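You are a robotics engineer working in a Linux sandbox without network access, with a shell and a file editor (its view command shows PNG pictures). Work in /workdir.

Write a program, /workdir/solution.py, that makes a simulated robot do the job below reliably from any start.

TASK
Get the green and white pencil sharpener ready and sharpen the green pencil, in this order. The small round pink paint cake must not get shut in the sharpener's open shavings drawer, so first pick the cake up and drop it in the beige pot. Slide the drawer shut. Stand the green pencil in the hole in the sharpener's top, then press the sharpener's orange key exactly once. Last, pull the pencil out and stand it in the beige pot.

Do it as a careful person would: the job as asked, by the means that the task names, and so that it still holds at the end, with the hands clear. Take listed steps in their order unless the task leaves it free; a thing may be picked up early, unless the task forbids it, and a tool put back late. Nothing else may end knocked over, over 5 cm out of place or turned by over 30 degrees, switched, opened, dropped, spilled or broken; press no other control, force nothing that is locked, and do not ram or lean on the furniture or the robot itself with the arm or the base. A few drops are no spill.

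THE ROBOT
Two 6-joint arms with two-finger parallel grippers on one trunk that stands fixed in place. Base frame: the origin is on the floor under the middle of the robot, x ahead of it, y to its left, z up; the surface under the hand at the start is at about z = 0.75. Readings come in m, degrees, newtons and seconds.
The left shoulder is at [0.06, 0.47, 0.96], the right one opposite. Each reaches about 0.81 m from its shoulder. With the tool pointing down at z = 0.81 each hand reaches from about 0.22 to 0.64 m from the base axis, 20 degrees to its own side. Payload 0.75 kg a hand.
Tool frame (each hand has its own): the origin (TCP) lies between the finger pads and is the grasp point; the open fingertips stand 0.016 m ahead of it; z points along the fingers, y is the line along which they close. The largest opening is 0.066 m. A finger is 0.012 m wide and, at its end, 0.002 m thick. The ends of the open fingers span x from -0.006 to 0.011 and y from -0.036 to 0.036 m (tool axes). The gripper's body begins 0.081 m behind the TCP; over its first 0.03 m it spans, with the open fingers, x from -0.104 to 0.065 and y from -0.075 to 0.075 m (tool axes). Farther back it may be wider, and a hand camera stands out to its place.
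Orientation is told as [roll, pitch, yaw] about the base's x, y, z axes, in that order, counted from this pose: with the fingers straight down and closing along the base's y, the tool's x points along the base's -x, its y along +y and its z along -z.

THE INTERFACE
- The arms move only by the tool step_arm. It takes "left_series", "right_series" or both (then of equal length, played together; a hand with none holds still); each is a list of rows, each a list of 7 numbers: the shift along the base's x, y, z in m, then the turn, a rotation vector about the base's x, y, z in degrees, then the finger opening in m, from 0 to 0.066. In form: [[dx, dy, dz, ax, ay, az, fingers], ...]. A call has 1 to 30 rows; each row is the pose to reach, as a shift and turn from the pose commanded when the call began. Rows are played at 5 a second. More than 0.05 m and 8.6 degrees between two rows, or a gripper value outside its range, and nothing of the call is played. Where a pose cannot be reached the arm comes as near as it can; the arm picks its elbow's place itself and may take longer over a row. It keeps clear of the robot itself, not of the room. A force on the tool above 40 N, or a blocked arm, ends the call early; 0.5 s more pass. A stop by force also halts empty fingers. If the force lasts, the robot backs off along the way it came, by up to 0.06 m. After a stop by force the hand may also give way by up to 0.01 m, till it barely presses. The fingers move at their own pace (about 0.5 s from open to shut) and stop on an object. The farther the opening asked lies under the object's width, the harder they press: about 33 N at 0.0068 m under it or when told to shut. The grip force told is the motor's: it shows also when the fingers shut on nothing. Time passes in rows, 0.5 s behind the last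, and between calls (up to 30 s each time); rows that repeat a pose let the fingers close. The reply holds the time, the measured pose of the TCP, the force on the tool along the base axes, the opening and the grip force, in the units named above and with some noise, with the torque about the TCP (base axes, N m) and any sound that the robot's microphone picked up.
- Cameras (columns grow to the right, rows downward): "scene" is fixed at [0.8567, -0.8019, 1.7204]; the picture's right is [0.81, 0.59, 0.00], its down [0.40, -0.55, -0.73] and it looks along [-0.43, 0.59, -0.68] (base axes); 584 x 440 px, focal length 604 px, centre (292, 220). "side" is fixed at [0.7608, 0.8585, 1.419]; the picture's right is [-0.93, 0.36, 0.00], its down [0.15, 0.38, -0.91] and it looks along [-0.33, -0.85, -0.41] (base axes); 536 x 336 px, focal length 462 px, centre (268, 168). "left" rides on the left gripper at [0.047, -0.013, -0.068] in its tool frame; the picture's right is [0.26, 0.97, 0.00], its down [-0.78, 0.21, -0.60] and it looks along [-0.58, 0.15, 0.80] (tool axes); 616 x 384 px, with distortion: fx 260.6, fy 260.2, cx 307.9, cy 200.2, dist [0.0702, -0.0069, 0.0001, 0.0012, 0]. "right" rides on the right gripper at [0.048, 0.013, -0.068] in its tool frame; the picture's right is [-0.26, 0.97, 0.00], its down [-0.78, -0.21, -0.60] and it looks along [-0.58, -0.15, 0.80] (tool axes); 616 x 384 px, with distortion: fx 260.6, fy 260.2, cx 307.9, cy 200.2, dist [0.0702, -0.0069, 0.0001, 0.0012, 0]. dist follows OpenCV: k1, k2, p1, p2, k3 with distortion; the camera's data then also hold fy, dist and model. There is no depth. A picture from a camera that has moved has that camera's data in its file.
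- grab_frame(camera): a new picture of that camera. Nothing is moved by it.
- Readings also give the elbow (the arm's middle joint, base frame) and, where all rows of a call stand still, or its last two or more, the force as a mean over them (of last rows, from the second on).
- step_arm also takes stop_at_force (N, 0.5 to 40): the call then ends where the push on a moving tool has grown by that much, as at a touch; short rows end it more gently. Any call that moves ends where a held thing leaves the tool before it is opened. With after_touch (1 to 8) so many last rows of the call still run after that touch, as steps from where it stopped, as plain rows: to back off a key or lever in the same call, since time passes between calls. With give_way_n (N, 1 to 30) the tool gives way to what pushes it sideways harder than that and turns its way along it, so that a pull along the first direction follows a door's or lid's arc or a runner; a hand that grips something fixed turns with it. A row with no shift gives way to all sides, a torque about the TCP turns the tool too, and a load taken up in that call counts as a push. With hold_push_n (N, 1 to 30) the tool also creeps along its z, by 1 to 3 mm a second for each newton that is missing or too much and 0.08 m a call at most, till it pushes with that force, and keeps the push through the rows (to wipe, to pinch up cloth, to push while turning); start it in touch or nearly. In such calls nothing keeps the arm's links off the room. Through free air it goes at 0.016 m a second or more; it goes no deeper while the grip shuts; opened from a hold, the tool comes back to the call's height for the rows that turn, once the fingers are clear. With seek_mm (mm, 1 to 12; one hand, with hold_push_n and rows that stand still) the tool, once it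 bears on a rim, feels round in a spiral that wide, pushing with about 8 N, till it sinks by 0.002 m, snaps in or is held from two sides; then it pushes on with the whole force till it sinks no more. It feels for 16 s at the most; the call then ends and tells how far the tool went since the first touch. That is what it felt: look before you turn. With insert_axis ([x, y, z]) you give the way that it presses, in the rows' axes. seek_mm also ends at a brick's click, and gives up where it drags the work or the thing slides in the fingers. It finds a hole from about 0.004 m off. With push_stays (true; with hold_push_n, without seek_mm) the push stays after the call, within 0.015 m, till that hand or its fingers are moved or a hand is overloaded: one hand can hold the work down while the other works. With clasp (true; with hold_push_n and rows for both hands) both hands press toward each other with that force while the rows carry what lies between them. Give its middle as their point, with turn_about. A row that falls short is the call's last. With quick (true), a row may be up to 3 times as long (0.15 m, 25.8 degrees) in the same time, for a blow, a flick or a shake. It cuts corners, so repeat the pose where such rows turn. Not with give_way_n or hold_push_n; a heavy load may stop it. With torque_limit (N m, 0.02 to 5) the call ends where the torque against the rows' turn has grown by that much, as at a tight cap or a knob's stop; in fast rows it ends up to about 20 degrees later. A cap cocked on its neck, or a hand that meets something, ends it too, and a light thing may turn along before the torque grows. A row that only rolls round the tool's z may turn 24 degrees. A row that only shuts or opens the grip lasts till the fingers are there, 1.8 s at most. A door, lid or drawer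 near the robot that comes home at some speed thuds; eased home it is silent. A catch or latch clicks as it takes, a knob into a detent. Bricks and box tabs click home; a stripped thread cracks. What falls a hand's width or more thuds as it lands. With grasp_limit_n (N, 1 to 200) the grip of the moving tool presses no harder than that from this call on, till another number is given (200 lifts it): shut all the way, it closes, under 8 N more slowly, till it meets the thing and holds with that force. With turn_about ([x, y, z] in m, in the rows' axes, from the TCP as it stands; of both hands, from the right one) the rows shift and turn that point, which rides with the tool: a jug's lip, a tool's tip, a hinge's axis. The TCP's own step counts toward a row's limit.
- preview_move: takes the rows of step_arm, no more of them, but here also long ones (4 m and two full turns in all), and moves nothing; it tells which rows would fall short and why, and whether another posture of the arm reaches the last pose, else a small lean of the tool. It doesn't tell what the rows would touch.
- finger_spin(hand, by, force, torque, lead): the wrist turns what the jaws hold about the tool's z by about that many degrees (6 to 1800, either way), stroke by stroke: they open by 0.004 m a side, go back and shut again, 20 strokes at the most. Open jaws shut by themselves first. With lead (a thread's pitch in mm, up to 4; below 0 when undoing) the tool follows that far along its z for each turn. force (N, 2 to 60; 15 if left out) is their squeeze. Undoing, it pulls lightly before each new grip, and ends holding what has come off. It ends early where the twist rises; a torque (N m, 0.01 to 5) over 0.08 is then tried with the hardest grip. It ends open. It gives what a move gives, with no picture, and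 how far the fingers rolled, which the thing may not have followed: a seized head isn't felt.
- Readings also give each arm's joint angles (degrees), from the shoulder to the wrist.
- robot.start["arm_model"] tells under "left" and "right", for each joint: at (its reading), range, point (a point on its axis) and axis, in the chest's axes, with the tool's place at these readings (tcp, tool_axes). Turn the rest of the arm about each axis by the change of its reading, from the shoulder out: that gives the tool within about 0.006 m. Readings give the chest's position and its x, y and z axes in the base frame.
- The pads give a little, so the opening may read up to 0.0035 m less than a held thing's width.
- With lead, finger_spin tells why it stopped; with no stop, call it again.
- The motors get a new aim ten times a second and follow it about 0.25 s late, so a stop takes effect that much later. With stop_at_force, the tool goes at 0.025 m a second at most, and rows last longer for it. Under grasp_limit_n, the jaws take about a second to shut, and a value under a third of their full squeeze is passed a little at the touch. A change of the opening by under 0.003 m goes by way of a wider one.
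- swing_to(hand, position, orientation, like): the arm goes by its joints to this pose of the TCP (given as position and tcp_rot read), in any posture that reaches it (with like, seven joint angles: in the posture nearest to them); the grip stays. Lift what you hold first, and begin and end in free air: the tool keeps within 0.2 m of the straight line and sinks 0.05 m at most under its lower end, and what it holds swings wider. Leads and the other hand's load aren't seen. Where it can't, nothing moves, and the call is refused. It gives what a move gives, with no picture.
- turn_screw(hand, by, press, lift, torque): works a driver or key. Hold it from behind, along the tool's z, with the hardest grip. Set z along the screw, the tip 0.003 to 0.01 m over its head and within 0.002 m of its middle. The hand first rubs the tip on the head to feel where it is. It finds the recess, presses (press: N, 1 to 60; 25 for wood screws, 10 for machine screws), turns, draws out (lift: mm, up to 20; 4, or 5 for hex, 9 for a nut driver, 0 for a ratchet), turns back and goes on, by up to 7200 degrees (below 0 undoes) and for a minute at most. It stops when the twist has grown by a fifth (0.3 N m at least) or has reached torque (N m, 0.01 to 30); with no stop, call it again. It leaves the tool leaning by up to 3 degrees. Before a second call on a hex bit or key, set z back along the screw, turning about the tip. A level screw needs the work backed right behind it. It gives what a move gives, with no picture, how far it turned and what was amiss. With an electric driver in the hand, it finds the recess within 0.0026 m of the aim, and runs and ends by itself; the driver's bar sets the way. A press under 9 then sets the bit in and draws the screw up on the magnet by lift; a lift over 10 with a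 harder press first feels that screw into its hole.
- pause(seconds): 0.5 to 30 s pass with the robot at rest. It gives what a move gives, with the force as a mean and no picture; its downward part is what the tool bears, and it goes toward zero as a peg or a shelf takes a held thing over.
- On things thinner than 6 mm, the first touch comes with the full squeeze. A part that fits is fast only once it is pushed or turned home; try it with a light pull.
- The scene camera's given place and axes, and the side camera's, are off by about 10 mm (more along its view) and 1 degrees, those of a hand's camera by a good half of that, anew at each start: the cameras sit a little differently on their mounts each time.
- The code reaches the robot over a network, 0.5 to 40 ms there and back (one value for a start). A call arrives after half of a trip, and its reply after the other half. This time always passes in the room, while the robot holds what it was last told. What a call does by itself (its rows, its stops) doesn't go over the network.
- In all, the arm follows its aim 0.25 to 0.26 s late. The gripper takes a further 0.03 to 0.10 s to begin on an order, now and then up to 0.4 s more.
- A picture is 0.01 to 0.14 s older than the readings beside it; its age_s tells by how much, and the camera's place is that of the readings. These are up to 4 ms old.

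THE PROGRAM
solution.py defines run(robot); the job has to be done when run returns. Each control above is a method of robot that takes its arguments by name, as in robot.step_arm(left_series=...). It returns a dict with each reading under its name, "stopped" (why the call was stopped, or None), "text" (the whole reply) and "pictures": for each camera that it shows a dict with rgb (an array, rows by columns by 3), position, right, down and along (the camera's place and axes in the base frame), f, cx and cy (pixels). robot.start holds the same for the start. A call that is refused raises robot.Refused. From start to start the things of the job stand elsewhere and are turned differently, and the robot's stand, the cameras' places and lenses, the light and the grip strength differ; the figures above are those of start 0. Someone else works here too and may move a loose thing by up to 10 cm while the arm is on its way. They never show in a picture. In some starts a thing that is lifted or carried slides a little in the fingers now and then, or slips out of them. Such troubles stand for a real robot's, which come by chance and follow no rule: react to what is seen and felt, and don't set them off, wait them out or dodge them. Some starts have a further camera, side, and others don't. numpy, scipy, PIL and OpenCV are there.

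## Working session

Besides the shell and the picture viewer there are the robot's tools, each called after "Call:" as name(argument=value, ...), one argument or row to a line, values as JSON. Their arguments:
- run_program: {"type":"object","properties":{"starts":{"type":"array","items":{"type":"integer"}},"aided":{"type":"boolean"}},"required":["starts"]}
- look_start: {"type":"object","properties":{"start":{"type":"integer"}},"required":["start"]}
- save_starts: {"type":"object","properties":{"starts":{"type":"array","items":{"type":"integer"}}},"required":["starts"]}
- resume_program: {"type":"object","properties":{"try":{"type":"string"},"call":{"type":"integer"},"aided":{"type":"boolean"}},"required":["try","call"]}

Start 0 reads:
time: 0.0
left_position: [0.3405, 0.0955, 1.035]
left_tcp_rot: [0.5, 0.6, -0.1]
left_force: [0.9, 0.1, -0.2]
left_moment: [0.01, -0.03, -0.02]
left_grip_width: 0.0659
left_grasp_force: 0.0
left_joint angles: [53.1, 22.8, 0.0, 63.1, 0.2, 94.9, 53.0]
left_elbow: [0.1638, 0.3354, 1.214]
right_position: [0.2948, -0.1966, 1.1375]
right_tcp_rot: [-0.5, 0.4, 0.0]
right_force: [-0.1, 0.6, 0.2]
right_moment: [-0.02, 0.02, 0.0]
right_grip_width: 0.066
right_grasp_force: 0.0
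right_joint angles: [49.4, 2.7, 0.0, 71.8, 0.0, 106.2, 49.3]
right_elbow: [0.108, -0.4159, 1.2555]
chest position: [0.0, 0.0002, 0.96]
chest axes: [[1.0, -0.0002, 0.0], [0.0002, 1.0, 0.0], [0.0, 0.0, 1.0]]
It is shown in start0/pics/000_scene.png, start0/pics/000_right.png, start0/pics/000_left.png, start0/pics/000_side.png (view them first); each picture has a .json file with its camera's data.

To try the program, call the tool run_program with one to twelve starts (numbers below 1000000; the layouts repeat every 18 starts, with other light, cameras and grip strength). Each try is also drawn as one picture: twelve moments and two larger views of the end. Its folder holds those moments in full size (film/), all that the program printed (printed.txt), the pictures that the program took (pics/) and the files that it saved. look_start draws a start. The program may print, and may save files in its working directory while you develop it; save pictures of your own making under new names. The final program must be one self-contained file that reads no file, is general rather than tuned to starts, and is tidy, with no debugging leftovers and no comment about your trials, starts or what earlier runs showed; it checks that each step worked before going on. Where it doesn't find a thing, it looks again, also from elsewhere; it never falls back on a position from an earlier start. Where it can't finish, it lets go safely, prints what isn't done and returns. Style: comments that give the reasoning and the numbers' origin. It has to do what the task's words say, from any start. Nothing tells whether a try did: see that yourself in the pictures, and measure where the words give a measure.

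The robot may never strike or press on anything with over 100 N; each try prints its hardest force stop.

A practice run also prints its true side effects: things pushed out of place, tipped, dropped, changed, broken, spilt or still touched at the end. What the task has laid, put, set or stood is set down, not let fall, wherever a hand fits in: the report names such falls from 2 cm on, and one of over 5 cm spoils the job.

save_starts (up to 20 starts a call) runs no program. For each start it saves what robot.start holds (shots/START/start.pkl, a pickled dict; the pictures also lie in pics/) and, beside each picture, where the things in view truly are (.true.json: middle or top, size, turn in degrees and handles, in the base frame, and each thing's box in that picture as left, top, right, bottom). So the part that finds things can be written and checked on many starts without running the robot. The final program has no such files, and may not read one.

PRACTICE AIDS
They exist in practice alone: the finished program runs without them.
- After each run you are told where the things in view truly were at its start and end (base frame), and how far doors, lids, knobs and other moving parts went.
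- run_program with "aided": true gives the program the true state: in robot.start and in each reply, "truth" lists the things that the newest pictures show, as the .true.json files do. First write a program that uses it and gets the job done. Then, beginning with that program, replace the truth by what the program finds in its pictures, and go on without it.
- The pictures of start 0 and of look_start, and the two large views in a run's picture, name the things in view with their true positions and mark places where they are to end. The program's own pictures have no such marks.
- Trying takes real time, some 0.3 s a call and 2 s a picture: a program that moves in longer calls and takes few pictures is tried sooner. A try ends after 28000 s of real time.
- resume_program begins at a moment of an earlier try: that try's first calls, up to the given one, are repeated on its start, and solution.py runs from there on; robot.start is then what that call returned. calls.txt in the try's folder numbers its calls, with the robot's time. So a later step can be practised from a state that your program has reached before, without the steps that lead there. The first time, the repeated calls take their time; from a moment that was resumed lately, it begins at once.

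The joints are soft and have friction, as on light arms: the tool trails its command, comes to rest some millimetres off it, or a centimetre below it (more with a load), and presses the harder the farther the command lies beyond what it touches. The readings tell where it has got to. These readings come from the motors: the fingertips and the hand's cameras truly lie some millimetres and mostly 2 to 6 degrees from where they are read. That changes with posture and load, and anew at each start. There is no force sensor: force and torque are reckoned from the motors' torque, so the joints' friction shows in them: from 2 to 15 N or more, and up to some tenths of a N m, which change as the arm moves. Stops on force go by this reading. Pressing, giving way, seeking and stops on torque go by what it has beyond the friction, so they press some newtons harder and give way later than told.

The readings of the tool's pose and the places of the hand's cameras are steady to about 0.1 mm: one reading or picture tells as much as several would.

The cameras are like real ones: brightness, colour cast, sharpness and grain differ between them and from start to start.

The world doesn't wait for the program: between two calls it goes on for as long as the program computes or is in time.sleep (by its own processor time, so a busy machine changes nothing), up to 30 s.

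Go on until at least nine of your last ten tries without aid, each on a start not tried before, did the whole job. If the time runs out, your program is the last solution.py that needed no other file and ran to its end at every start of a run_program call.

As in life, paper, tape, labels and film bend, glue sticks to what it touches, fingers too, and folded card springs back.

```bash
cd /workdir; ls -laR . | head -50; cat start0/pics/*.json; nproc; python3 -c "import cv2, numpy, scipy; print(cv2.__version__, numpy.__version__, scipy.__version__)"; python3 --version; pip list 2>/dev/null
```

```text
.:
total 16
drwxr-xr-x  4 agent agent 4096 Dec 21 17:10 .
drwxr-xr-x 22 root  root  4096 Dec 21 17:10 ..
drwxr-xr-x  2 agent agent 4096 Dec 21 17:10 pics
drwxr-xr-x  3 agent agent 4096 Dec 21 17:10 start0

./pics:
total 8
drwxr-xr-x 2 agent agent 4096 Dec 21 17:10 .
drwxr-xr-x 4 agent agent 4096 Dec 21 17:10 ..

./start0:
total 12
drwxr-xr-x 3 agent agent 4096 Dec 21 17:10 .
drwxr-xr-x 4 agent agent 4096 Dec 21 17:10 ..
drwxr-xr-x 2 agent agent 4096 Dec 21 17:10 pics

./start0/pics:
total 1580
drwxr-xr-x 2 agent agent   4096 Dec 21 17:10 .
drwxr-xr-x 3 agent agent   4096 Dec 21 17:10 ..
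-rw-r--r-- 1 agent agent    275 Jan  1  1970 000_left.json
-rw-r--r-- 1 agent agent 334982 Jan  1  1970 000_left.png
-rw-r--r-- 1 agent agent    278 Jan  1  1970 000_right.json
-rw-r--r-- 1 agent agent 431777 Jan  1  1970 000_right.png
-rw-r--r-- 1 agent agent    197 Jan  1  1970 000_scene.json
-rw-r--r-- 1 agent agent 509453 Jan  1  1970 000_scene.png
-rw-r--r-- 1 agent agent    194 Jan  1  1970 000_side.json
-rw-r--r-- 1 agent agent 308565 Jan  1  1970 000_side.png
{"position": [0.2937, 0.0826, 1.1039], "right": [-0.2542, 0.9671, 0.0123], "down": [0.783, 0.1982, 0.5896], "along": [0.5677, 0.1595, -0.8076], "f": 260.6, "cx": 307.9, "cy": 200.2, "fy": 260.2, "dist": [0.0702, -0.0069, 0.0001, 0.0012, 0], "model": "radial", "age_s": 0.035}{"position": [0.2474, -0.1834, 1.2053], "right": [0.2556, 0.9668, -0.0098], "down": [0.7805, -0.2004, 0.5921], "along": [0.5705, -0.159, -0.8058], "f": 260.6, "cx": 307.9, "cy": 200.2, "fy": 260.2, "dist": [0.0702, -0.0069, 0.0001, 0.0012, 0], "model": "radial", "age_s": 0.039}{"position": [0.8567, -0.8019, 1.7204], "right": [0.8081, 0.5891, 0.0], "down": [0.4032, -0.553, -0.7291], "along": [-0.4295, 0.5892, -0.6844], "f": 604.4, "cx": 292.0, "cy": 220.0, "age_s": 0.032}{"position": [0.7608, 0.8585, 1.419], "right": [-0.9336, 0.3583, 0.0], "down": [0.147, 0.383, -0.912], "along": [-0.3268, -0.8514, -0.4103], "f": 461.6, "cx": 268.0, "cy": 168.0, "age_s": 0.024}2
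4.12.0 2.3.5 1.16.1
Python 3.13.15
```

View /workdir/start0/pics/000_scene.png

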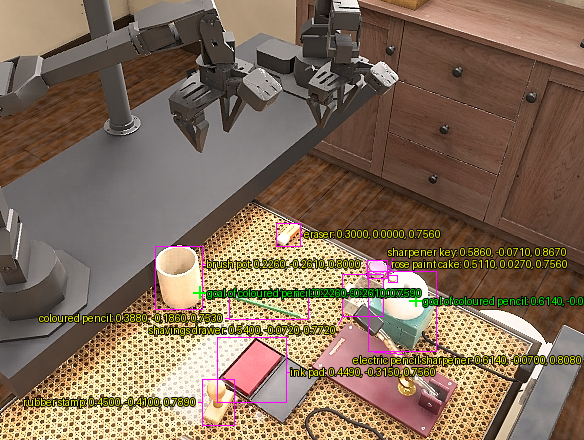

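View /workdir/start0/pics/000_right.png

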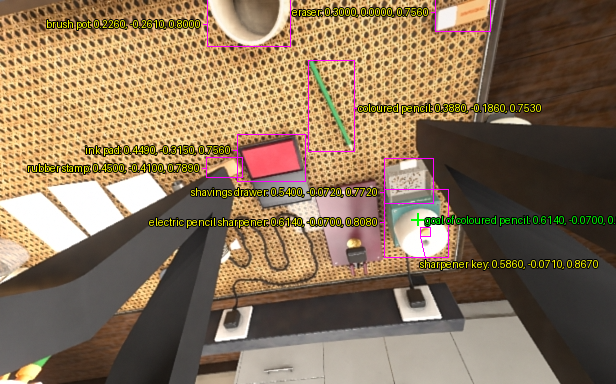

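View /workdir/start0/pics/000_left.png

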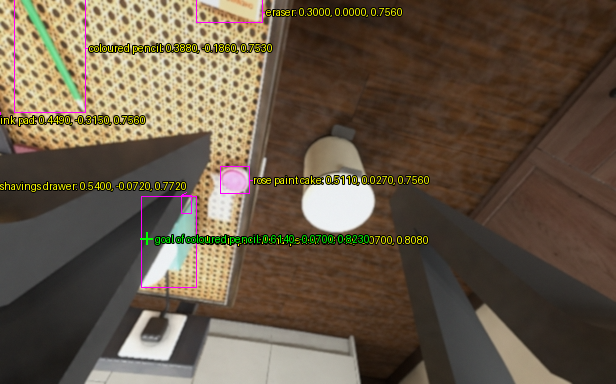

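View /workdir/start0/pics/000_side.png

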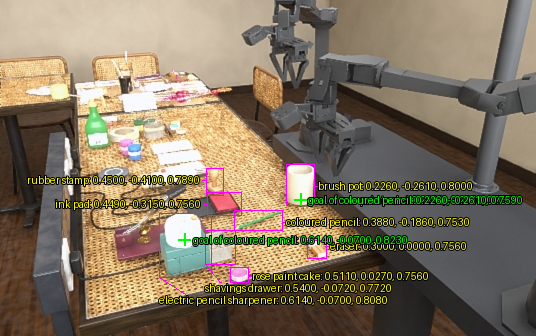

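Call:
save_starts(
  starts=[0,1,2,3,4,5,6,7,8,9,10,11,12,13,14,15,16,17],
)

```text
shots/0: start.pkl, pics/000_scene.true.json, pics/000_right.true.json, pics/000_left.true.json, pics/000_side.true.json
shots/1: start.pkl, pics/000_scene.true.json, pics/000_right.true.json, pics/000_left.true.json, pics/000_side.true.json
shots/2: start.pkl, pics/000_scene.true.json, pics/000_right.true.json, pics/000_left.true.json, pics/000_side.true.json
shots/3: start.pkl, pics/000_scene.true.json, pics/000_right.true.json, pics/000_left.true.json, pics/000_side.true.json
shots/4: start.pkl, pics/000_scene.true.json, pics/000_right.true.json, pics/000_left.true.json, pics/000_side.true.json
shots/5: start.pkl, pics/000_scene.true.json, pics/000_right.true.json, pics/000_left.true.json, pics/000_side.true.json
shots/6: start.pkl, pics/000_scene.true.json, pics/000_right.true.json, pics/000_left.true.json, pics/000_side.true.json
shots/7: start.pkl, pics/000_scene.true.json, pics/000_right.true.json, pics/000_left.true.json, pics/000_side.true.json
shots/8: start.pkl, pics/000_scene.true.json, pics/000_right.true.json, pics/000_left.true.json, pics/000_side.true.json
shots/9: start.pkl, pics/000_scene.true.json, pics/000_right.true.json, pics/000_left.true.json, pics/000_side.true.json
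shots/10: start.pkl, pics/000_scene.true.json, pics/000_right.true.json, pics/000_left.true.json, pics/000_side.true.json
shots/11: start.pkl, pics/000_scene.true.json, pics/000_right.true.json, pics/000_left.true.json, pics/000_side.true.json
shots/12: start.pkl, pics/000_scene.true.json, pics/000_right.true.json, pics/000_left.true.json, pics/000_side.true.json
shots/13: start.pkl, pics/000_scene.true.json, pics/000_right.true.json, pics/000_left.true.json, pics/000_side.true.json
shots/14: start.pkl, pics/000_scene.true.json, pics/000_right.true.json, pics/000_left.true.json, pics/000_side.true.json
shots/15: start.pkl, pics/000_scene.true.json, pics/000_right.true.json, pics/000_left.true.json, pics/000_side.true.json
shots/16: start.pkl, pics/000_scene.true.json, pics/000_right.true.json, pics/000_left.true.json, pics/000_side.true.json
shots/17: start.pkl, pics/000_scene.true.json, pics/000_right.true.json, pics/000_left.true.json, pics/000_side.true.json
```

```bash
cd /workdir; ls shots/0 shots/0/pics; cat shots/0/pics/000_scene.true.json; echo; python3 -c "
import pickle
d=pickle.load(open('shots/0/start.pkl','rb'))
for k,v in d.items():
    if k=='pictures':
        for c,p in v.items():
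            print(c,{a:(b if a!='rgb' else b.shape) for a,b in p.items()})
    else: print(k,':',v)
"
```

```text
shots/0:
pics
start.pkl

shots/0/pics:
000_left.json
000_left.png
000_left.true.json
000_right.json
000_right.png
000_right.true.json
000_scene.json
000_scene.png
000_scene.true.json
000_side.json
000_side.png
000_side.true.json
{"time_s": 0.0, "things": [{"name": "rose paint cake", "centre": [0.511, 0.027, 0.756], "size": [0.042, 0.042, 0.012], "yaw": -112.0, "tilt": 0, "foot_top_z": [0.75, 0.762], "box": [367, 260, 387, 278]}, {"name": "brush pot", "centre": [0.226, -0.261, 0.8], "size": [0.08, 0.08, 0.1], "yaw": -38.0, "tilt": 0, "foot_top_z": [0.75, 0.85], "box": [155, 246, 202, 309]}, {"name": "shavings drawer", "centre": [0.54, -0.072, 0.772], "handles": [[0.5, -0.073, 0.779]], "moves": "slides", "axis": [-1.0, -0.02, 0.0], "now": 0.054, "shut_open": [0.0, 0.055], "box": [342, 274, 383, 316]}, {"name": "coloured pencil", "centre": [0.388, -0.186, 0.753], "size": [0.17, 0.008, 0.007], "yaw": 16.0, "tilt": 0, "foot_top_z": [0.75, 0.757], "box": [229, 294, 308, 319]}, {"name": "sharpener hole", "top": [0.614, -0.07, 0.823], "size": [0.011, 0.011], "yaw": -89.0}, {"name": "sharpener key", "centre": [0.586, -0.071, 0.867], "handles": [[0.586, -0.071, 0.872]], "moves": "slides", "axis": [0.0, 0.0, -1.0], "now": -0.0, "shut_open": [0.0, 0.003], "box": [388, 275, 397, 282]}, {"name": "eraser", "centre": [0.3, 0.0, 0.756], "size": [0.062, 0.022, 0.012], "yaw": -90.0, "tilt": 0, "foot_top_z": [0.75, 0.762], "box": [276, 223, 300, 246]}, {"name": "electric pencil sharpener", "centre": [0.614, -0.07, 0.808], "size": [0.084, 0.1, 0.116], "yaw": -89.0, "tilt": 0, "foot_top_z": [0.75, 0.866], "box": [368, 271, 436, 351]}, {"name": "ink pad", "centre": [0.449, -0.315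, 0.756], "size": [0.11, 0.072, 0.012], "yaw": -90.0, "tilt": 0, "foot_top_z": [0.75, 0.761], "box": [217, 337, 286, 402]}, {"name": "rubber stamp", "centre": [0.45, -0.41, 0.789], "size": [0.062, 0.032, 0.078], "yaw": -78.0, "tilt": 0, "foot_top_z": [0.75, 0.828], "handles": [[0.45, -0.41, 0.811]], "box": [202, 379, 234, 425]}]}
stopped : None
text : time: 0.0
left_position: [0.3405, 0.0955, 1.035]
left_tcp_rot: [0.5, 0.6, -0.1]
left_force: [0.9, 0.1, -0.2]
left_moment: [0.01, -0.03, -0.02]
left_grip_width: 0.0659
left_grasp_force: 0.0
left_joint angles: [53.1, 22.8, 0.0, 63.1, 0.2, 94.9, 53.0]
left_elbow: [0.1638, 0.3354, 1.214]
right_position: [0.2948, -0.1966, 1.1375]
right_tcp_rot: [-0.5, 0.4, 0.0]
right_force: [-0.1, 0.6, 0.2]
right_moment: [-0.02, 0.02, 0.0]
right_grip_width: 0.066
right_grasp_force: 0.0
right_joint angles: [49.4, 2.7, 0.0, 71.8, 0.0, 106.2, 49.3]
right_elbow: [0.108, -0.4159, 1.2555]
chest position: [0.0, 0.0002, 0.96]
chest axes: [[1.0, -0.0002, 0.0], [0.0002, 1.0, 0.0], [0.0, 0.0, 1.0]]
time : 0.0
left_position : [0.3405, 0.0955, 1.035]
left_tcp_rot : [0.5, 0.6, -0.1]
left_force : [0.9, 0.1, -0.2]
left_moment : [0.01, -0.03, -0.02]
left_grip_width : 0.0659
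left_grasp_force : 0.0
left_joint angles : [53.1, 22.8, 0.0, 63.1, 0.2, 94.9, 53.0]
left_elbow : [0.1638, 0.3354, 1.214]
right_position : [0.2948, -0.1966, 1.1375]
right_tcp_rot : [-0.5, 0.4, 0.0]
right_force : [-0.1, 0.6, 0.2]
right_moment : [-0.02, 0.02, 0.0]
right_grip_width : 0.066
right_grasp_force : 0.0
right_joint angles : [49.4, 2.7, 0.0, 71.8, 0.0, 106.2, 49.3]
right_elbow : [0.108, -0.4159, 1.2555]
chest position : [0.0, 0.0002, 0.96]
chest axes : [[1.0, -0.0002, 0.0], [0.0002, 1.0, 0.0], [0.0, 0.0, 1.0]]
scene {'position': array([ 0.8567, -0.8019,  1.7204]), 'right': array([0.8081, 0.5891, 0.    ]), 'down': array([ 0.4032, -0.553 , -0.7291]), 'along': array([-0.4295,  0.5892, -0.6844]), 'f': 604.4, 'cx': 292.0, 'cy': 220.0, 'age_s': 0.032, 'rgb': (440, 584, 3)}
right {'position': array([ 0.2474, -0.1834,  1.2053]), 'right': array([ 0.2556,  0.9668, -0.0098]), 'down': array([ 0.7805, -0.2004,  0.5921]), 'along': array([ 0.5705, -0.159 , -0.8058]), 'f': 260.6, 'cx': 307.9, 'cy': 200.2, 'fy': 260.2, 'dist': array([ 0.0702, -0.0069,  0.0001,  0.0012,  0.    ]), 'model': 'radial', 'age_s': 0.039, 'rgb': (384, 616, 3)}
left {'position': array([0.2937, 0.0826, 1.1039]), 'right': array([-0.2542,  0.9671,  0.0123]), 'down': array([0.783 , 0.1982, 0.5896]), 'along': array([ 0.5677,  0.1595, -0.8076]), 'f': 260.6, 'cx': 307.9, 'cy': 200.2, 'fy': 260.2, 'dist': array([ 0.0702, -0.0069,  0.0001,  0.0012,  0.    ]), 'model': 'radial', 'age_s': 0.035, 'rgb': (384, 616, 3)}
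side {'position': array([0.7608, 0.8585, 1.419 ]), 'right': array([-0.9336,  0.3583,  0.    ]), 'down': array([ 0.147,  0.383, -0.912]), 'along': array([-0.3268, -0.8514, -0.4103]), 'f': 461.6, 'cx': 268.0, 'cy': 168.0, 'age_s': 0.024, 'rgb': (336, 536, 3)}
arm_model : {'left': {'at': [53.1, 22.83, 0.0, 63.08, 0.17, 94.89, 52.98], 'range': [[-175.0, 175.0], [-104.0, 70.0], [0.0, 0.0], [2.0, 178.0], [-175.0, 175.0], [-105.0, 126.0], [-175.0, 175.0]], 'point': [[0.06, 0.47, -0.0481], [0.06, 0.47, 0.0], [0.06, 0.47, 0.0], [0.1628, 0.333, 0.2534], [0.2826, 0.1735, 0.2677], [0.3425, 0.0937, 0.2748], [0.3413, 0.0947, 0.1701]], 'axis': [[0.0, 0.0, -1.0], [0.7997, 0.6004, 0.0], [0.0, 0.0, 0.0], [0.7997, 0.6004, 0.0], [-0.5988, 0.7977, -0.0715], [0.7999, 0.6002, -0.003], [0.0107, -0.0093, 0.9999]], 'slides': [False, False, False, False, False, False, False], 'tcp': [0.3404, 0.0956, 0.0751], 'tool_axes': [[-1.0, 0.0015, 0.0099], [0.0016, 1.0, 0.0093], [-0.0099, 0.0093, -0.9999]]}, 'right': {'at': [49.36, 2.7, 0.0, 71.75, 0.0, 106.17, 49.29], 'range': [[-175.0, 175.0], [-104.0, 70.0], [0.0, 0.0], [2.0, 178.0], [-175.0, 175.0], [-105.0, 126.0], [-175.0, 175.0]], 'point': [[0.06, -0.47, -0.048], [0.06, -0.47, 0.0], [0.06, -0.47, 0.0], [0.108, -0.4141, 0.2969], [0.2334, -0.2679, 0.3505], [0.2962, -0.1948, 0.3773], [0.2955, -0.1957, 0.2725]], 'axis': [[0.0, 0.0, 1.0], [-0.7588, 0.6513, 0.0], [0.0, 0.0, 0.0], [-0.7588, 0.6513, 0.0], [0.6275, 0.7311, 0.268], [-0.7588, 0.6513, 0.0], [-0.0071, -0.0083, -0.9999]], 'slides': [False, False, False, False, False, False, False], 'tcp': [0.2949, -0.1965, 0.1775], 'tool_axes': [[-1.0, -0.0003, 0.0063], [-0.0004, 1.0, -0.0083], [-0.0063, -0.0083, -0.9999]]}}
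```

```bash
cd /workdir; mkdir -p dev; cat > dev/summ.py <<'E'
import json,glob,pickle,sys,numpy as np
for s in map(int,sys.argv[1:]):
    d=pickle.load(open(f'shots/{s}/start.pkl','rb'))
    th={}
    for f in glob.glob(f'shots/{s}/pics/*.true.json'):
        for t in json.load(open(f))['things']: th[t['name']]=t
    print('==',s,list(d['pictures']),'L',d['left_position'],'R',d['right_position'],d['right_tcp_rot'],'chest',d['chest position'])
    for n,t in sorted(th.items()):
        print('   ',n,{k:v for k,v in t.items() if k not in('box','name','moves','tilt')})
E
python3 dev/summ.py 0 1 2 3 4 5 6 7 8 | cut -c1-220
```

```text
== 0 ['scene', 'right', 'left', 'side'] L [0.3405, 0.0955, 1.035] R [0.2948, -0.1966, 1.1375] [-0.5, 0.4, 0.0] chest [0.0, 0.0002, 0.96]
    brush pot {'centre': [0.226, -0.261, 0.8], 'size': [0.08, 0.08, 0.1], 'yaw': -38.0, 'foot_top_z': [0.75, 0.85]}
    coloured pencil {'centre': [0.388, -0.186, 0.753], 'size': [0.17, 0.008, 0.007], 'yaw': 16.0, 'foot_top_z': [0.75, 0.757]}
    electric pencil sharpener {'centre': [0.614, -0.07, 0.808], 'size': [0.084, 0.1, 0.116], 'yaw': -89.0, 'foot_top_z': [0.75, 0.866]}
    eraser {'centre': [0.3, 0.0, 0.756], 'size': [0.062, 0.022, 0.012], 'yaw': -90.0, 'foot_top_z': [0.75, 0.762]}
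    ink pad {'centre': [0.449, -0.315, 0.756], 'size': [0.11, 0.072, 0.012], 'yaw': -90.0, 'foot_top_z': [0.75, 0.761]}
    rose paint cake {'centre': [0.511, 0.027, 0.756], 'size': [0.042, 0.042, 0.012], 'yaw': -112.0, 'foot_top_z': [0.75, 0.762]}
    rubber stamp {'centre': [0.45, -0.41, 0.789], 'size': [0.062, 0.032, 0.078], 'yaw': -78.0, 'foot_top_z': [0.75, 0.828], 'handles': [[0.45, -0.41, 0.811]]}
    sharpener hole {'top': [0.614, -0.07, 0.823], 'size': [0.011, 0.011], 'yaw': -89.0}
    sharpener key {'centre': [0.586, -0.071, 0.867], 'handles': [[0.586, -0.071, 0.872]], 'axis': [0.0, 0.0, -1.0], 'now': -0.0, 'shut_open': [0.0, 0.003]}
    shavings drawer {'centre': [0.54, -0.072, 0.772], 'handles': [[0.5, -0.073, 0.779]], 'axis': [-1.0, -0.02, 0.0], 'now': 0.054, 'shut_open': [0.0, 0.055]}
== 1 ['scene', 'right', 'left', 'side'] L [0.3451, 0.0795, 1.0344] R [0.282, -0.2142, 1.1289] [-0.5, 0.3, 0.1] chest [0.0, 0.0001, 0.9599]
    brush pot {'centre': [0.294, -0.282, 0.8], 'size': [0.08, 0.08, 0.1], 'yaw': -107.0, 'foot_top_z': [0.75, 0.85]}
    coloured pencil {'centre': [0.319, -0.138, 0.753], 'size': [0.17, 0.008, 0.007], 'yaw': -24.0, 'foot_top_z': [0.75, 0.757]}
    electric pencil sharpener {'centre': [0.614, -0.07, 0.808], 'size': [0.084, 0.1, 0.116], 'yaw': -89.0, 'foot_top_z': [0.75, 0.866]}
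    embosser lever {'centre': [0.649, -0.19, 0.846], 'handles': [[0.605, -0.19, 0.89]], 'axis': [0.0, -1.0, 0.0], 'pivot': [0.745, -0.19, 0.786], 'now': -24.0, 'shut_open': [-24.0, 1.0]}
    eraser {'centre': [0.3, 0.0, 0.756], 'size': [0.062, 0.022, 0.012], 'yaw': -90.0, 'foot_top_z': [0.75, 0.762]}
    ink pad {'centre': [0.449, -0.315, 0.756], 'size': [0.11, 0.072, 0.012], 'yaw': -90.0, 'foot_top_z': [0.75, 0.761]}
    rose paint cake {'centre': [0.498, 0.012, 0.756], 'size': [0.042, 0.042, 0.012], 'yaw': 17.0, 'foot_top_z': [0.75, 0.762]}
    rubber stamp {'centre': [0.45, -0.41, 0.789], 'size': [0.062, 0.032, 0.078], 'yaw': -78.0, 'foot_top_z': [0.75, 0.828], 'handles': [[0.45, -0.41, 0.811]]}
    sharpener hole {'top': [0.614, -0.07, 0.823], 'size': [0.011, 0.011], 'yaw': -89.0}
    sharpener key {'centre': [0.586, -0.071, 0.867], 'handles': [[0.586, -0.071, 0.872]], 'axis': [0.0, 0.0, -1.0], 'now': -0.0, 'shut_open': [0.0, 0.003]}
    shavings drawer {'centre': [0.54, -0.072, 0.772], 'handles': [[0.5, -0.073, 0.779]], 'axis': [-1.0, -0.02, 0.0], 'now': 0.054, 'shut_open': [0.0, 0.055]}
== 2 ['scene', 'right', 'left', 'side'] L [0.331, 0.1251, 1.0358] R [0.2979, -0.1914, 1.123] [-0.3, 0.4, 0.1] chest [-0.0, -0.0001, 0.96]
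    brush pot {'centre': [0.306, -0.232, 0.8], 'size': [0.08, 0.08, 0.1], 'yaw': -80.0, 'foot_top_z': [0.75, 0.85]}
    coloured pencil {'centre': [0.417, 0.001, 0.753], 'size': [0.17, 0.008, 0.007], 'yaw': 161.0, 'foot_top_z': [0.75, 0.757]}
    electric pencil sharpener {'centre': [0.614, -0.07, 0.808], 'size': [0.084, 0.1, 0.116], 'yaw': -89.0, 'foot_top_z': [0.75, 0.866]}
    embosser lever {'centre': [0.649, -0.19, 0.846], 'handles': [[0.605, -0.19, 0.89]], 'axis': [0.0, -1.0, 0.0], 'pivot': [0.745, -0.19, 0.786], 'now': -24.0, 'shut_open': [-24.0, 1.0]}
    eraser {'centre': [0.3, 0.0, 0.756], 'size': [0.062, 0.022, 0.012], 'yaw': -90.0, 'foot_top_z': [0.75, 0.762]}
    ink pad {'centre': [0.449, -0.315, 0.756], 'size': [0.11, 0.072, 0.012], 'yaw': -90.0, 'foot_top_z': [0.75, 0.761]}
    ink pad lid {'centre': [0.521, -0.315, 0.753], 'handles': [[0.559, -0.315, 0.755]], 'axis': [0.0, 1.0, 0.0], 'pivot': [0.485, -0.315, 0.759], 'now': 180.0, 'shut_open': [0.0, 180.0]}
    rose paint cake {'centre': [0.514, 0.015, 0.756], 'size': [0.042, 0.042, 0.012], 'yaw': 35.0, 'foot_top_z': [0.75, 0.762]}
    rubber stamp {'centre': [0.45, -0.41, 0.789], 'size': [0.062, 0.032, 0.078], 'yaw': -78.0, 'foot_top_z': [0.75, 0.828], 'handles': [[0.45, -0.41, 0.811]]}
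    sharpener hole {'top': [0.614, -0.07, 0.823], 'size': [0.011, 0.011], 'yaw': -89.0}
    sharpener key {'centre': [0.586, -0.071, 0.867], 'handles': [[0.586, -0.071, 0.872]], 'axis': [0.0, 0.0, -1.0], 'now': -0.0, 'shut_open': [0.0, 0.003]}
    shavings drawer {'centre': [0.54, -0.072, 0.772], 'handles': [[0.5, -0.073, 0.779]], 'axis': [-1.0, -0.02, 0.0], 'now': 0.054, 'shut_open': [0.0, 0.055]}
== 3 ['scene', 'right', 'left', 'side'] L [0.3391, 0.1015, 1.0353] R [0.3934, -0.2542, 1.0365] [-0.4, 0.4, 0.1] chest [-0.0001, 0.0, 0.96]
    brush pot {'centre': [0.242, -0.177, 0.8], 'size': [0.08, 0.08, 0.1], 'yaw': -153.0, 'foot_top_z': [0.75, 0.85]}
    card embosser {'centre': [0.65, -0.19, 0.775], 'size': [0.124, 0.23, 0.05], 'yaw': -90.0, 'foot_top_z': [0.75, 0.8]}
    coloured pencil {'centre': [0.472, -0.063, 0.753], 'size': [0.17, 0.008, 0.007], 'yaw': 74.0, 'foot_top_z': [0.75, 0.757]}
    craft dryer {'centre': [0.555, -0.5, 0.776], 'size': [0.21, 0.049, 0.052], 'yaw': 180.0, 'foot_top_z': [0.75, 0.802]}
    craft dryer cord {'centre': [0.708, -0.402, 0.754], 'corners': [[0.802, -0.311, 0.753], [0.598, -0.306, 0.753], [0.576, -0.44, 0.753], [0.852, -0.54, 0.77]], 'top_z': 0.784}
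    dryer switch {'centre': [0.59, -0.5, 0.805], 'handles': [[0.59, -0.5, 0.807]], 'axis': [-1.0, 0.0, 0.0], 'now': 0.0, 'shut_open': [0.0, 0.01]}
    electric pencil sharpener {'centre': [0.614, -0.07, 0.808], 'size': [0.084, 0.1, 0.116], 'yaw': -89.0, 'foot_top_z': [0.75, 0.866]}
    embosser lever {'centre': [0.649, -0.19, 0.846], 'handles': [[0.605, -0.19, 0.89]], 'axis': [0.0, -1.0, 0.0], 'pivot': [0.745, -0.19, 0.786], 'now': -24.0, 'shut_open': [-24.0, 1.0]}
    eraser {'centre': [0.3, 0.0, 0.756], 'size': [0.062, 0.022, 0.012], 'yaw': -90.0, 'foot_top_z': [0.75, 0.762]}
    ink pad {'centre': [0.449, -0.315, 0.756], 'size': [0.11, 0.072, 0.012], 'yaw': -90.0, 'foot_top_z': [0.75, 0.761]}
    ink pad lid {'centre': [0.521, -0.315, 0.753], 'handles': [[0.559, -0.315, 0.755]], 'axis': [0.0, 1.0, 0.0], 'pivot': [0.485, -0.315, 0.759], 'now': 180.0, 'shut_open': [0.0, 180.0]}
    rose paint cake {'centre': [0.415, -0.048, 0.756], 'size': [0.042, 0.042, 0.012], 'yaw': 81.0, 'foot_top_z': [0.75, 0.762]}
    rubber stamp {'centre': [0.45, -0.41, 0.789], 'size': [0.062, 0.032, 0.078], 'yaw': -78.0, 'foot_top_z': [0.75, 0.828], 'handles': [[0.45, -0.41, 0.811]]}
    sharpener hole {'top': [0.614, -0.07, 0.823], 'size': [0.011, 0.011], 'yaw': -89.0}
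    sharpener key {'centre': [0.586, -0.071, 0.867], 'handles': [[0.586, -0.071, 0.872]], 'axis': [0.0, 0.0, -1.0], 'now': -0.0, 'shut_open': [0.0, 0.003]}
    shavings drawer {'centre': [0.54, -0.072, 0.772], 'handles': [[0.5, -0.073, 0.779]], 'axis': [-1.0, -0.02, 0.0], 'now': 0.054, 'shut_open': [0.0, 0.055]}
== 4 ['scene', 'right', 'left', 'side'] L [0.2708, 0.104, 1.074] R [0.3124, -0.1677, 1.1039] [-0.5, 0.3, 0.1] chest [0.0002, -0.0, 0.96]
    brush pot {'centre': [0.232, -0.063, 0.8], 'size': [0.08, 0.08, 0.1], 'yaw': -110.0, 'foot_top_z': [0.75, 0.85]}
    coloured pencil {'centre': [0.449, -0.097, 0.753], 'size': [0.17, 0.008, 0.007], 'yaw': 78.0, 'foot_top_z': [0.75, 0.757]}
    electric pencil sharpener {'centre': [0.614, -0.02, 0.808], 'size': [0.084, 0.1, 0.116], 'yaw': -89.0, 'foot_top_z': [0.75, 0.866]}
    embosser lever {'centre': [0.649, -0.14, 0.846], 'handles': [[0.605, -0.14, 0.89]], 'axis': [0.0, -1.0, 0.0], 'pivot': [0.745, -0.14, 0.786], 'now': -24.0, 'shut_open': [-24.0, 1.0]}
    eraser {'centre': [0.3, 0.05, 0.756], 'size': [0.062, 0.022, 0.012], 'yaw': -90.0, 'foot_top_z': [0.75, 0.762]}
    ink pad {'centre': [0.449, -0.265, 0.756], 'size': [0.11, 0.072, 0.012], 'yaw': -90.0, 'foot_top_z': [0.75, 0.761]}
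    ink pad lid {'centre': [0.521, -0.265, 0.753], 'handles': [[0.559, -0.265, 0.755]], 'axis': [0.0, 1.0, 0.0], 'pivot': [0.485, -0.265, 0.759], 'now': 180.0, 'shut_open': [0.0, 180.0]}
    rose paint cake {'centre': [0.495, -0.14, 0.756], 'size': [0.042, 0.042, 0.012], 'yaw': -86.0, 'foot_top_z': [0.75, 0.762]}
    rubber stamp {'centre': [0.45, -0.36, 0.789], 'size': [0.062, 0.032, 0.078], 'yaw': -78.0, 'foot_top_z': [0.75, 0.828], 'handles': [[0.45, -0.36, 0.811]]}
    sharpener hole {'top': [0.614, -0.02, 0.823], 'size': [0.011, 0.011], 'yaw': -89.0}
    sharpener key {'centre': [0.586, -0.021, 0.867], 'handles': [[0.586, -0.021, 0.872]], 'axis': [0.0, 0.0, -1.0], 'now': -0.0, 'shut_open': [0.0, 0.003]}
    shavings drawer {'centre': [0.54, -0.022, 0.772], 'handles': [[0.5, -0.023, 0.779]], 'axis': [-1.0, -0.02, 0.0], 'now': 0.054, 'shut_open': [0.0, 0.055]}
== 5 ['scene', 'right', 'left', 'side'] L [0.3697, 0.1966, 1.0358] R [0.274, -0.0953, 1.0783] [-0.6, 0.3, 0.0] chest [0.0, -0.0, 0.9599]
    brush pot {'centre': [0.245, -0.01, 0.8], 'size': [0.08, 0.08, 0.1], 'yaw': 40.0, 'foot_top_z': [0.75, 0.85]}
    coloured pencil {'centre': [0.419, 0.095, 0.753], 'size': [0.17, 0.008, 0.007], 'yaw': -146.0, 'foot_top_z': [0.75, 0.757]}
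    electric pencil sharpener {'centre': [0.614, 0.03, 0.808], 'size': [0.084, 0.1, 0.116], 'yaw': -89.0, 'foot_top_z': [0.75, 0.866]}
    embosser lever {'centre': [0.649, -0.09, 0.846], 'handles': [[0.605, -0.09, 0.89]], 'axis': [0.0, -1.0, 0.0], 'pivot': [0.745, -0.09, 0.786], 'now': -24.0, 'shut_open': [-24.0, 1.0]}
    eraser {'centre': [0.3, 0.1, 0.756], 'size': [0.062, 0.022, 0.012], 'yaw': -90.0, 'foot_top_z': [0.75, 0.762]}
    ink pad {'centre': [0.449, -0.215, 0.756], 'size': [0.11, 0.072, 0.012], 'yaw': -90.0, 'foot_top_z': [0.75, 0.761]}
    ink pad lid {'centre': [0.521, -0.215, 0.753], 'handles': [[0.559, -0.215, 0.755]], 'axis': [0.0, 1.0, 0.0], 'pivot': [0.485, -0.215, 0.759], 'now': 180.0, 'shut_open': [0.0, 180.0]}
    rose paint cake {'centre': [0.462, -0.058, 0.756], 'size': [0.042, 0.042, 0.012], 'yaw': -90.0, 'foot_top_z': [0.75, 0.762]}
    rubber stamp {'centre': [0.45, -0.31, 0.789], 'size': [0.062, 0.032, 0.078], 'yaw': -78.0, 'foot_top_z': [0.75, 0.828], 'handles': [[0.45, -0.31, 0.811]]}
    sharpener hole {'top': [0.614, 0.03, 0.823], 'size': [0.011, 0.011], 'yaw': -89.0}
    sharpener key {'centre': [0.586, 0.029, 0.867], 'handles': [[0.586, 0.029, 0.872]], 'axis': [0.0, 0.0, -1.0], 'now': -0.0, 'shut_open': [0.0, 0.003]}
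    shavings drawer {'centre': [0.54, 0.028, 0.772], 'handles': [[0.5, 0.027, 0.779]], 'axis': [-1.0, -0.02, 0.0], 'now': 0.054, 'shut_open': [0.0, 0.055]}
== 6 ['scene', 'right', 'left', 'side'] L [0.3132, 0.1659, 1.0875] R [0.3665, -0.2019, 1.0358] [-0.5, 0.6, 0.0] chest [-0.0001, 0.0, 0.96]
    blank watercolour card {'centre': [0.51, -0.503, 0.75], 'size': [0.1, 0.15, 0.0], 'yaw': -83.0, 'foot_top_z': [0.75, 0.75]}
    brush pot {'centre': [0.321, -0.244, 0.8], 'size': [0.08, 0.08, 0.1], 'yaw': -52.0, 'foot_top_z': [0.75, 0.85]}
    card embosser {'centre': [0.65, -0.09, 0.775], 'size': [0.124, 0.23, 0.05], 'yaw': -90.0, 'foot_top_z': [0.75, 0.8]}
    coloured pencil {'centre': [0.398, 0.099, 0.753], 'size': [0.17, 0.008, 0.007], 'yaw': 145.0, 'foot_top_z': [0.75, 0.757]}
    craft dryer {'centre': [0.555, -0.4, 0.776], 'size': [0.21, 0.049, 0.052], 'yaw': 180.0, 'foot_top_z': [0.75, 0.802]}
    dryer switch {'centre': [0.59, -0.4, 0.805], 'handles': [[0.59, -0.4, 0.807]], 'axis': [-1.0, 0.0, 0.0], 'now': 0.0, 'shut_open': [0.0, 0.01]}
    electric pencil sharpener {'centre': [0.614, 0.03, 0.808], 'size': [0.084, 0.1, 0.116], 'yaw': -89.0, 'foot_top_z': [0.75, 0.866]}
    embosser lever {'centre': [0.649, -0.09, 0.846], 'handles': [[0.605, -0.09, 0.89]], 'axis': [0.0, -1.0, 0.0], 'pivot': [0.745, -0.09, 0.786], 'now': -24.0, 'shut_open': [-24.0, 1.0]}
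    eraser {'centre': [0.3, 0.1, 0.756], 'size': [0.062, 0.022, 0.012], 'yaw': -90.0, 'foot_top_z': [0.75, 0.762]}
    ink pad {'centre': [0.449, -0.215, 0.756], 'size': [0.11, 0.072, 0.012], 'yaw': -90.0, 'foot_top_z': [0.75, 0.761]}
    ink pad lid {'centre': [0.521, -0.215, 0.753], 'handles': [[0.559, -0.215, 0.755]], 'axis': [0.0, 1.0, 0.0], 'pivot': [0.485, -0.215, 0.759], 'now': 180.0, 'shut_open': [0.0, 180.0]}
    rose paint cake {'centre': [0.394, -0.01, 0.756], 'size': [0.042, 0.042, 0.012], 'yaw': 64.0, 'foot_top_z': [0.75, 0.762]}
    rubber stamp {'centre': [0.45, -0.31, 0.789], 'size': [0.062, 0.032, 0.078], 'yaw': -78.0, 'foot_top_z': [0.75, 0.828], 'handles': [[0.45, -0.31, 0.811]]}
    sharpener hole {'top': [0.614, 0.03, 0.823], 'size': [0.011, 0.011], 'yaw': -89.0}
    sharpener key {'centre': [0.586, 0.029, 0.867], 'handles': [[0.586, 0.029, 0.872]], 'axis': [0.0, 0.0, -1.0], 'now': -0.0, 'shut_open': [0.0, 0.003]}
    shavings drawer {'centre': [0.54, 0.028, 0.772], 'handles': [[0.5, 0.027, 0.779]], 'axis': [-1.0, -0.02, 0.0], 'now': 0.054, 'shut_open': [0.0, 0.055]}
== 7 ['scene', 'right', 'left', 'side'] L [0.3372, 0.1085, 1.0355] R [0.3213, -0.1479, 1.0365] [-0.3, 0.5, 0.1] chest [-0.0001, -0.0, 0.9602]
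    brush pot {'centre': [0.31, -0.118, 0.8], 'size': [0.08, 0.08, 0.1], 'yaw': -111.0, 'foot_top_z': [0.75, 0.85]}
    card embosser {'centre': [0.65, -0.09, 0.775], 'size': [0.124, 0.23, 0.05], 'yaw': -90.0, 'foot_top_z': [0.75, 0.8]}
    coloured pencil {'centre': [0.372, 0.052, 0.753], 'size': [0.17, 0.008, 0.007], 'yaw': 71.0, 'foot_top_z': [0.75, 0.757]}
    craft dryer {'centre': [0.555, -0.4, 0.776], 'size': [0.21, 0.049, 0.052], 'yaw': 180.0, 'foot_top_z': [0.75, 0.802]}
    dryer switch {'centre': [0.59, -0.4, 0.805], 'handles': [[0.59, -0.4, 0.807]], 'axis': [-1.0, 0.0, 0.0], 'now': 0.0, 'shut_open': [0.0, 0.01]}
    electric pencil sharpener {'centre': [0.614, 0.03, 0.808], 'size': [0.084, 0.1, 0.116], 'yaw': -89.0, 'foot_top_z': [0.75, 0.866]}
    embosser lever {'centre': [0.649, -0.09, 0.846], 'handles': [[0.605, -0.09, 0.89]], 'axis': [0.0, -1.0, 0.0], 'pivot': [0.745, -0.09, 0.786], 'now': -24.0, 'shut_open': [-24.0, 1.0]}
    eraser {'centre': [0.3, 0.1, 0.756], 'size': [0.062, 0.022, 0.012], 'yaw': -90.0, 'foot_top_z': [0.75, 0.762]}
    ink pad {'centre': [0.449, -0.215, 0.756], 'size': [0.11, 0.072, 0.012], 'yaw': -90.0, 'foot_top_z': [0.75, 0.761]}
    ink pad lid {'centre': [0.521, -0.215, 0.753], 'handles': [[0.559, -0.215, 0.755]], 'axis': [0.0, 1.0, 0.0], 'pivot': [0.485, -0.215, 0.759], 'now': 180.0, 'shut_open': [0.0, 180.0]}
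    rose paint cake {'centre': [0.49, -0.04, 0.756], 'size': [0.042, 0.042, 0.012], 'yaw': 34.0, 'foot_top_z': [0.75, 0.762]}
    rubber stamp {'centre': [0.45, -0.31, 0.789], 'size': [0.062, 0.032, 0.078], 'yaw': -78.0, 'foot_top_z': [0.75, 0.828], 'handles': [[0.45, -0.31, 0.811]]}
    sharpener hole {'top': [0.614, 0.03, 0.823], 'size': [0.011, 0.011], 'yaw': -89.0}
    sharpener key {'centre': [0.586, 0.029, 0.867], 'handles': [[0.586, 0.029, 0.872]], 'axis': [0.0, 0.0, -1.0], 'now': -0.0, 'shut_open': [0.0, 0.003]}
    shavings drawer {'centre': [0.54, 0.028, 0.772], 'handles': [[0.5, 0.027, 0.779]], 'axis': [-1.0, -0.02, 0.0], 'now': 0.054, 'shut_open': [0.0, 0.055]}
== 8 ['scene', 'right', 'left', 'side'] L [0.2773, 0.086, 1.0956] R [0.3124, -0.1672, 1.1033] [-0.5, 0.3, 0.0] chest [0.0001, 0.0001, 0.9601]
    brush pot {'centre': [0.317, -0.134, 0.8], 'size': [0.08, 0.08, 0.1], 'yaw': 64.0, 'foot_top_z': [0.75, 0.85]}
    coloured pencil {'centre': [0.423, -0.223, 0.753], 'size': [0.17, 0.008, 0.007], 'yaw': -175.0, 'foot_top_z': [0.75, 0.757]}
    electric pencil sharpener {'centre': [0.614, -0.07, 0.808], 'size': [0.084, 0.1, 0.116], 'yaw': -89.0, 'foot_top_z': [0.75, 0.866]}
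    embosser lever {'centre': [0.649, -0.19, 0.846], 'handles': [[0.605, -0.19, 0.89]], 'axis': [0.0, -1.0, 0.0], 'pivot': [0.745, -0.19, 0.786], 'now': -24.0, 'shut_open': [-24.0, 1.0]}
    eraser {'centre': [0.3, 0.0, 0.756], 'size': [0.062, 0.022, 0.012], 'yaw': -90.0, 'foot_top_z': [0.75, 0.762]}
    ink pad {'centre': [0.449, -0.315, 0.756], 'size': [0.11, 0.072, 0.012], 'yaw': -90.0, 'foot_top_z': [0.75, 0.761]}
    ink pad lid {'centre': [0.521, -0.315, 0.753], 'handles': [[0.559, -0.315, 0.755]], 'axis': [0.0, 1.0, 0.0], 'pivot': [0.485, -0.315, 0.759], 'now': 180.0, 'shut_open': [0.0, 180.0]}
    rose paint cake {'centre': [0.407, -0.004, 0.756], 'size': [0.042, 0.042, 0.012], 'yaw': -52.0, 'foot_top_z': [0.75, 0.762]}
    rubber stamp {'centre': [0.45, -0.41, 0.789], 'size': [0.062, 0.032, 0.078], 'yaw': -78.0, 'foot_top_z': [0.75, 0.828], 'handles': [[0.45, -0.41, 0.811]]}
    sharpener hole {'top': [0.614, -0.07, 0.823], 'size': [0.011, 0.011], 'yaw': -89.0}
    sharpener key {'centre': [0.586, -0.071, 0.867], 'handles': [[0.586, -0.071, 0.872]], 'axis': [0.0, 0.0, -1.0], 'now': -0.0, 'shut_open': [0.0, 0.003]}
    shavings drawer {'centre': [0.54, -0.072, 0.772], 'handles': [[0.5, -0.073, 0.779]], 'axis': [-1.0, -0.02, 0.0], 'now': 0.054, 'shut_open': [0.0, 0.055]}
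```

```bash
cd /workdir; cat > dev/mont.py <<'E'
import sys,cv2,numpy as np,os
def mont(files,out,cols,scale=1.0,labels=None):
    ims=[]
    for i,f in enumerate(files):
        im=cv2.imread(f) if isinstance(f,str) else f
        if im is None: im=np.zeros((100,100,3),np.uint8)
        im=cv2.resize(im,None,fx=scale,fy=scale,interpolation=cv2.INTER_AREA if scale<1 else cv2.INTER_CUBIC)
        l=labels[i] if labels else (f[-28:] if isinstance(f,str) else str(i))
        cv2.putText(im,l,(3,14),0,0.5,(0,0,0),3);cv2.putText(im,l,(3,14),0,0.5,(0,255,255),1)
        ims.append(im)
    h=max(i.shape[0] for i in ims);w=max(i.shape[1] for i in ims)
    rows=(len(ims)+cols-1)//cols
    M=np.zeros((rows*h,cols*w,3),np.uint8)
    for k,i in enumerate(ims): M[k//cols*h:k//cols*h+i.shape[0],k%cols*w:k%cols*w+i.shape[1]]=i
    cv2.imwrite(out,M)
if __name__=='__main__':
    mont(sys.argv[4:],sys.argv[1],int(sys.argv[2]),float(sys.argv[3]))
E
python3 dev/mont.py dev/m1.png 3 1 shots/{0,1,2,3,4,5,6,7,8}/pics/000_scene.png;python3 dev/mont.py dev/m2.png 3 1 shots/{9,10,11,12,13,14,15,16,17}/pics/000_scene.png
```

```text
(no output)
```

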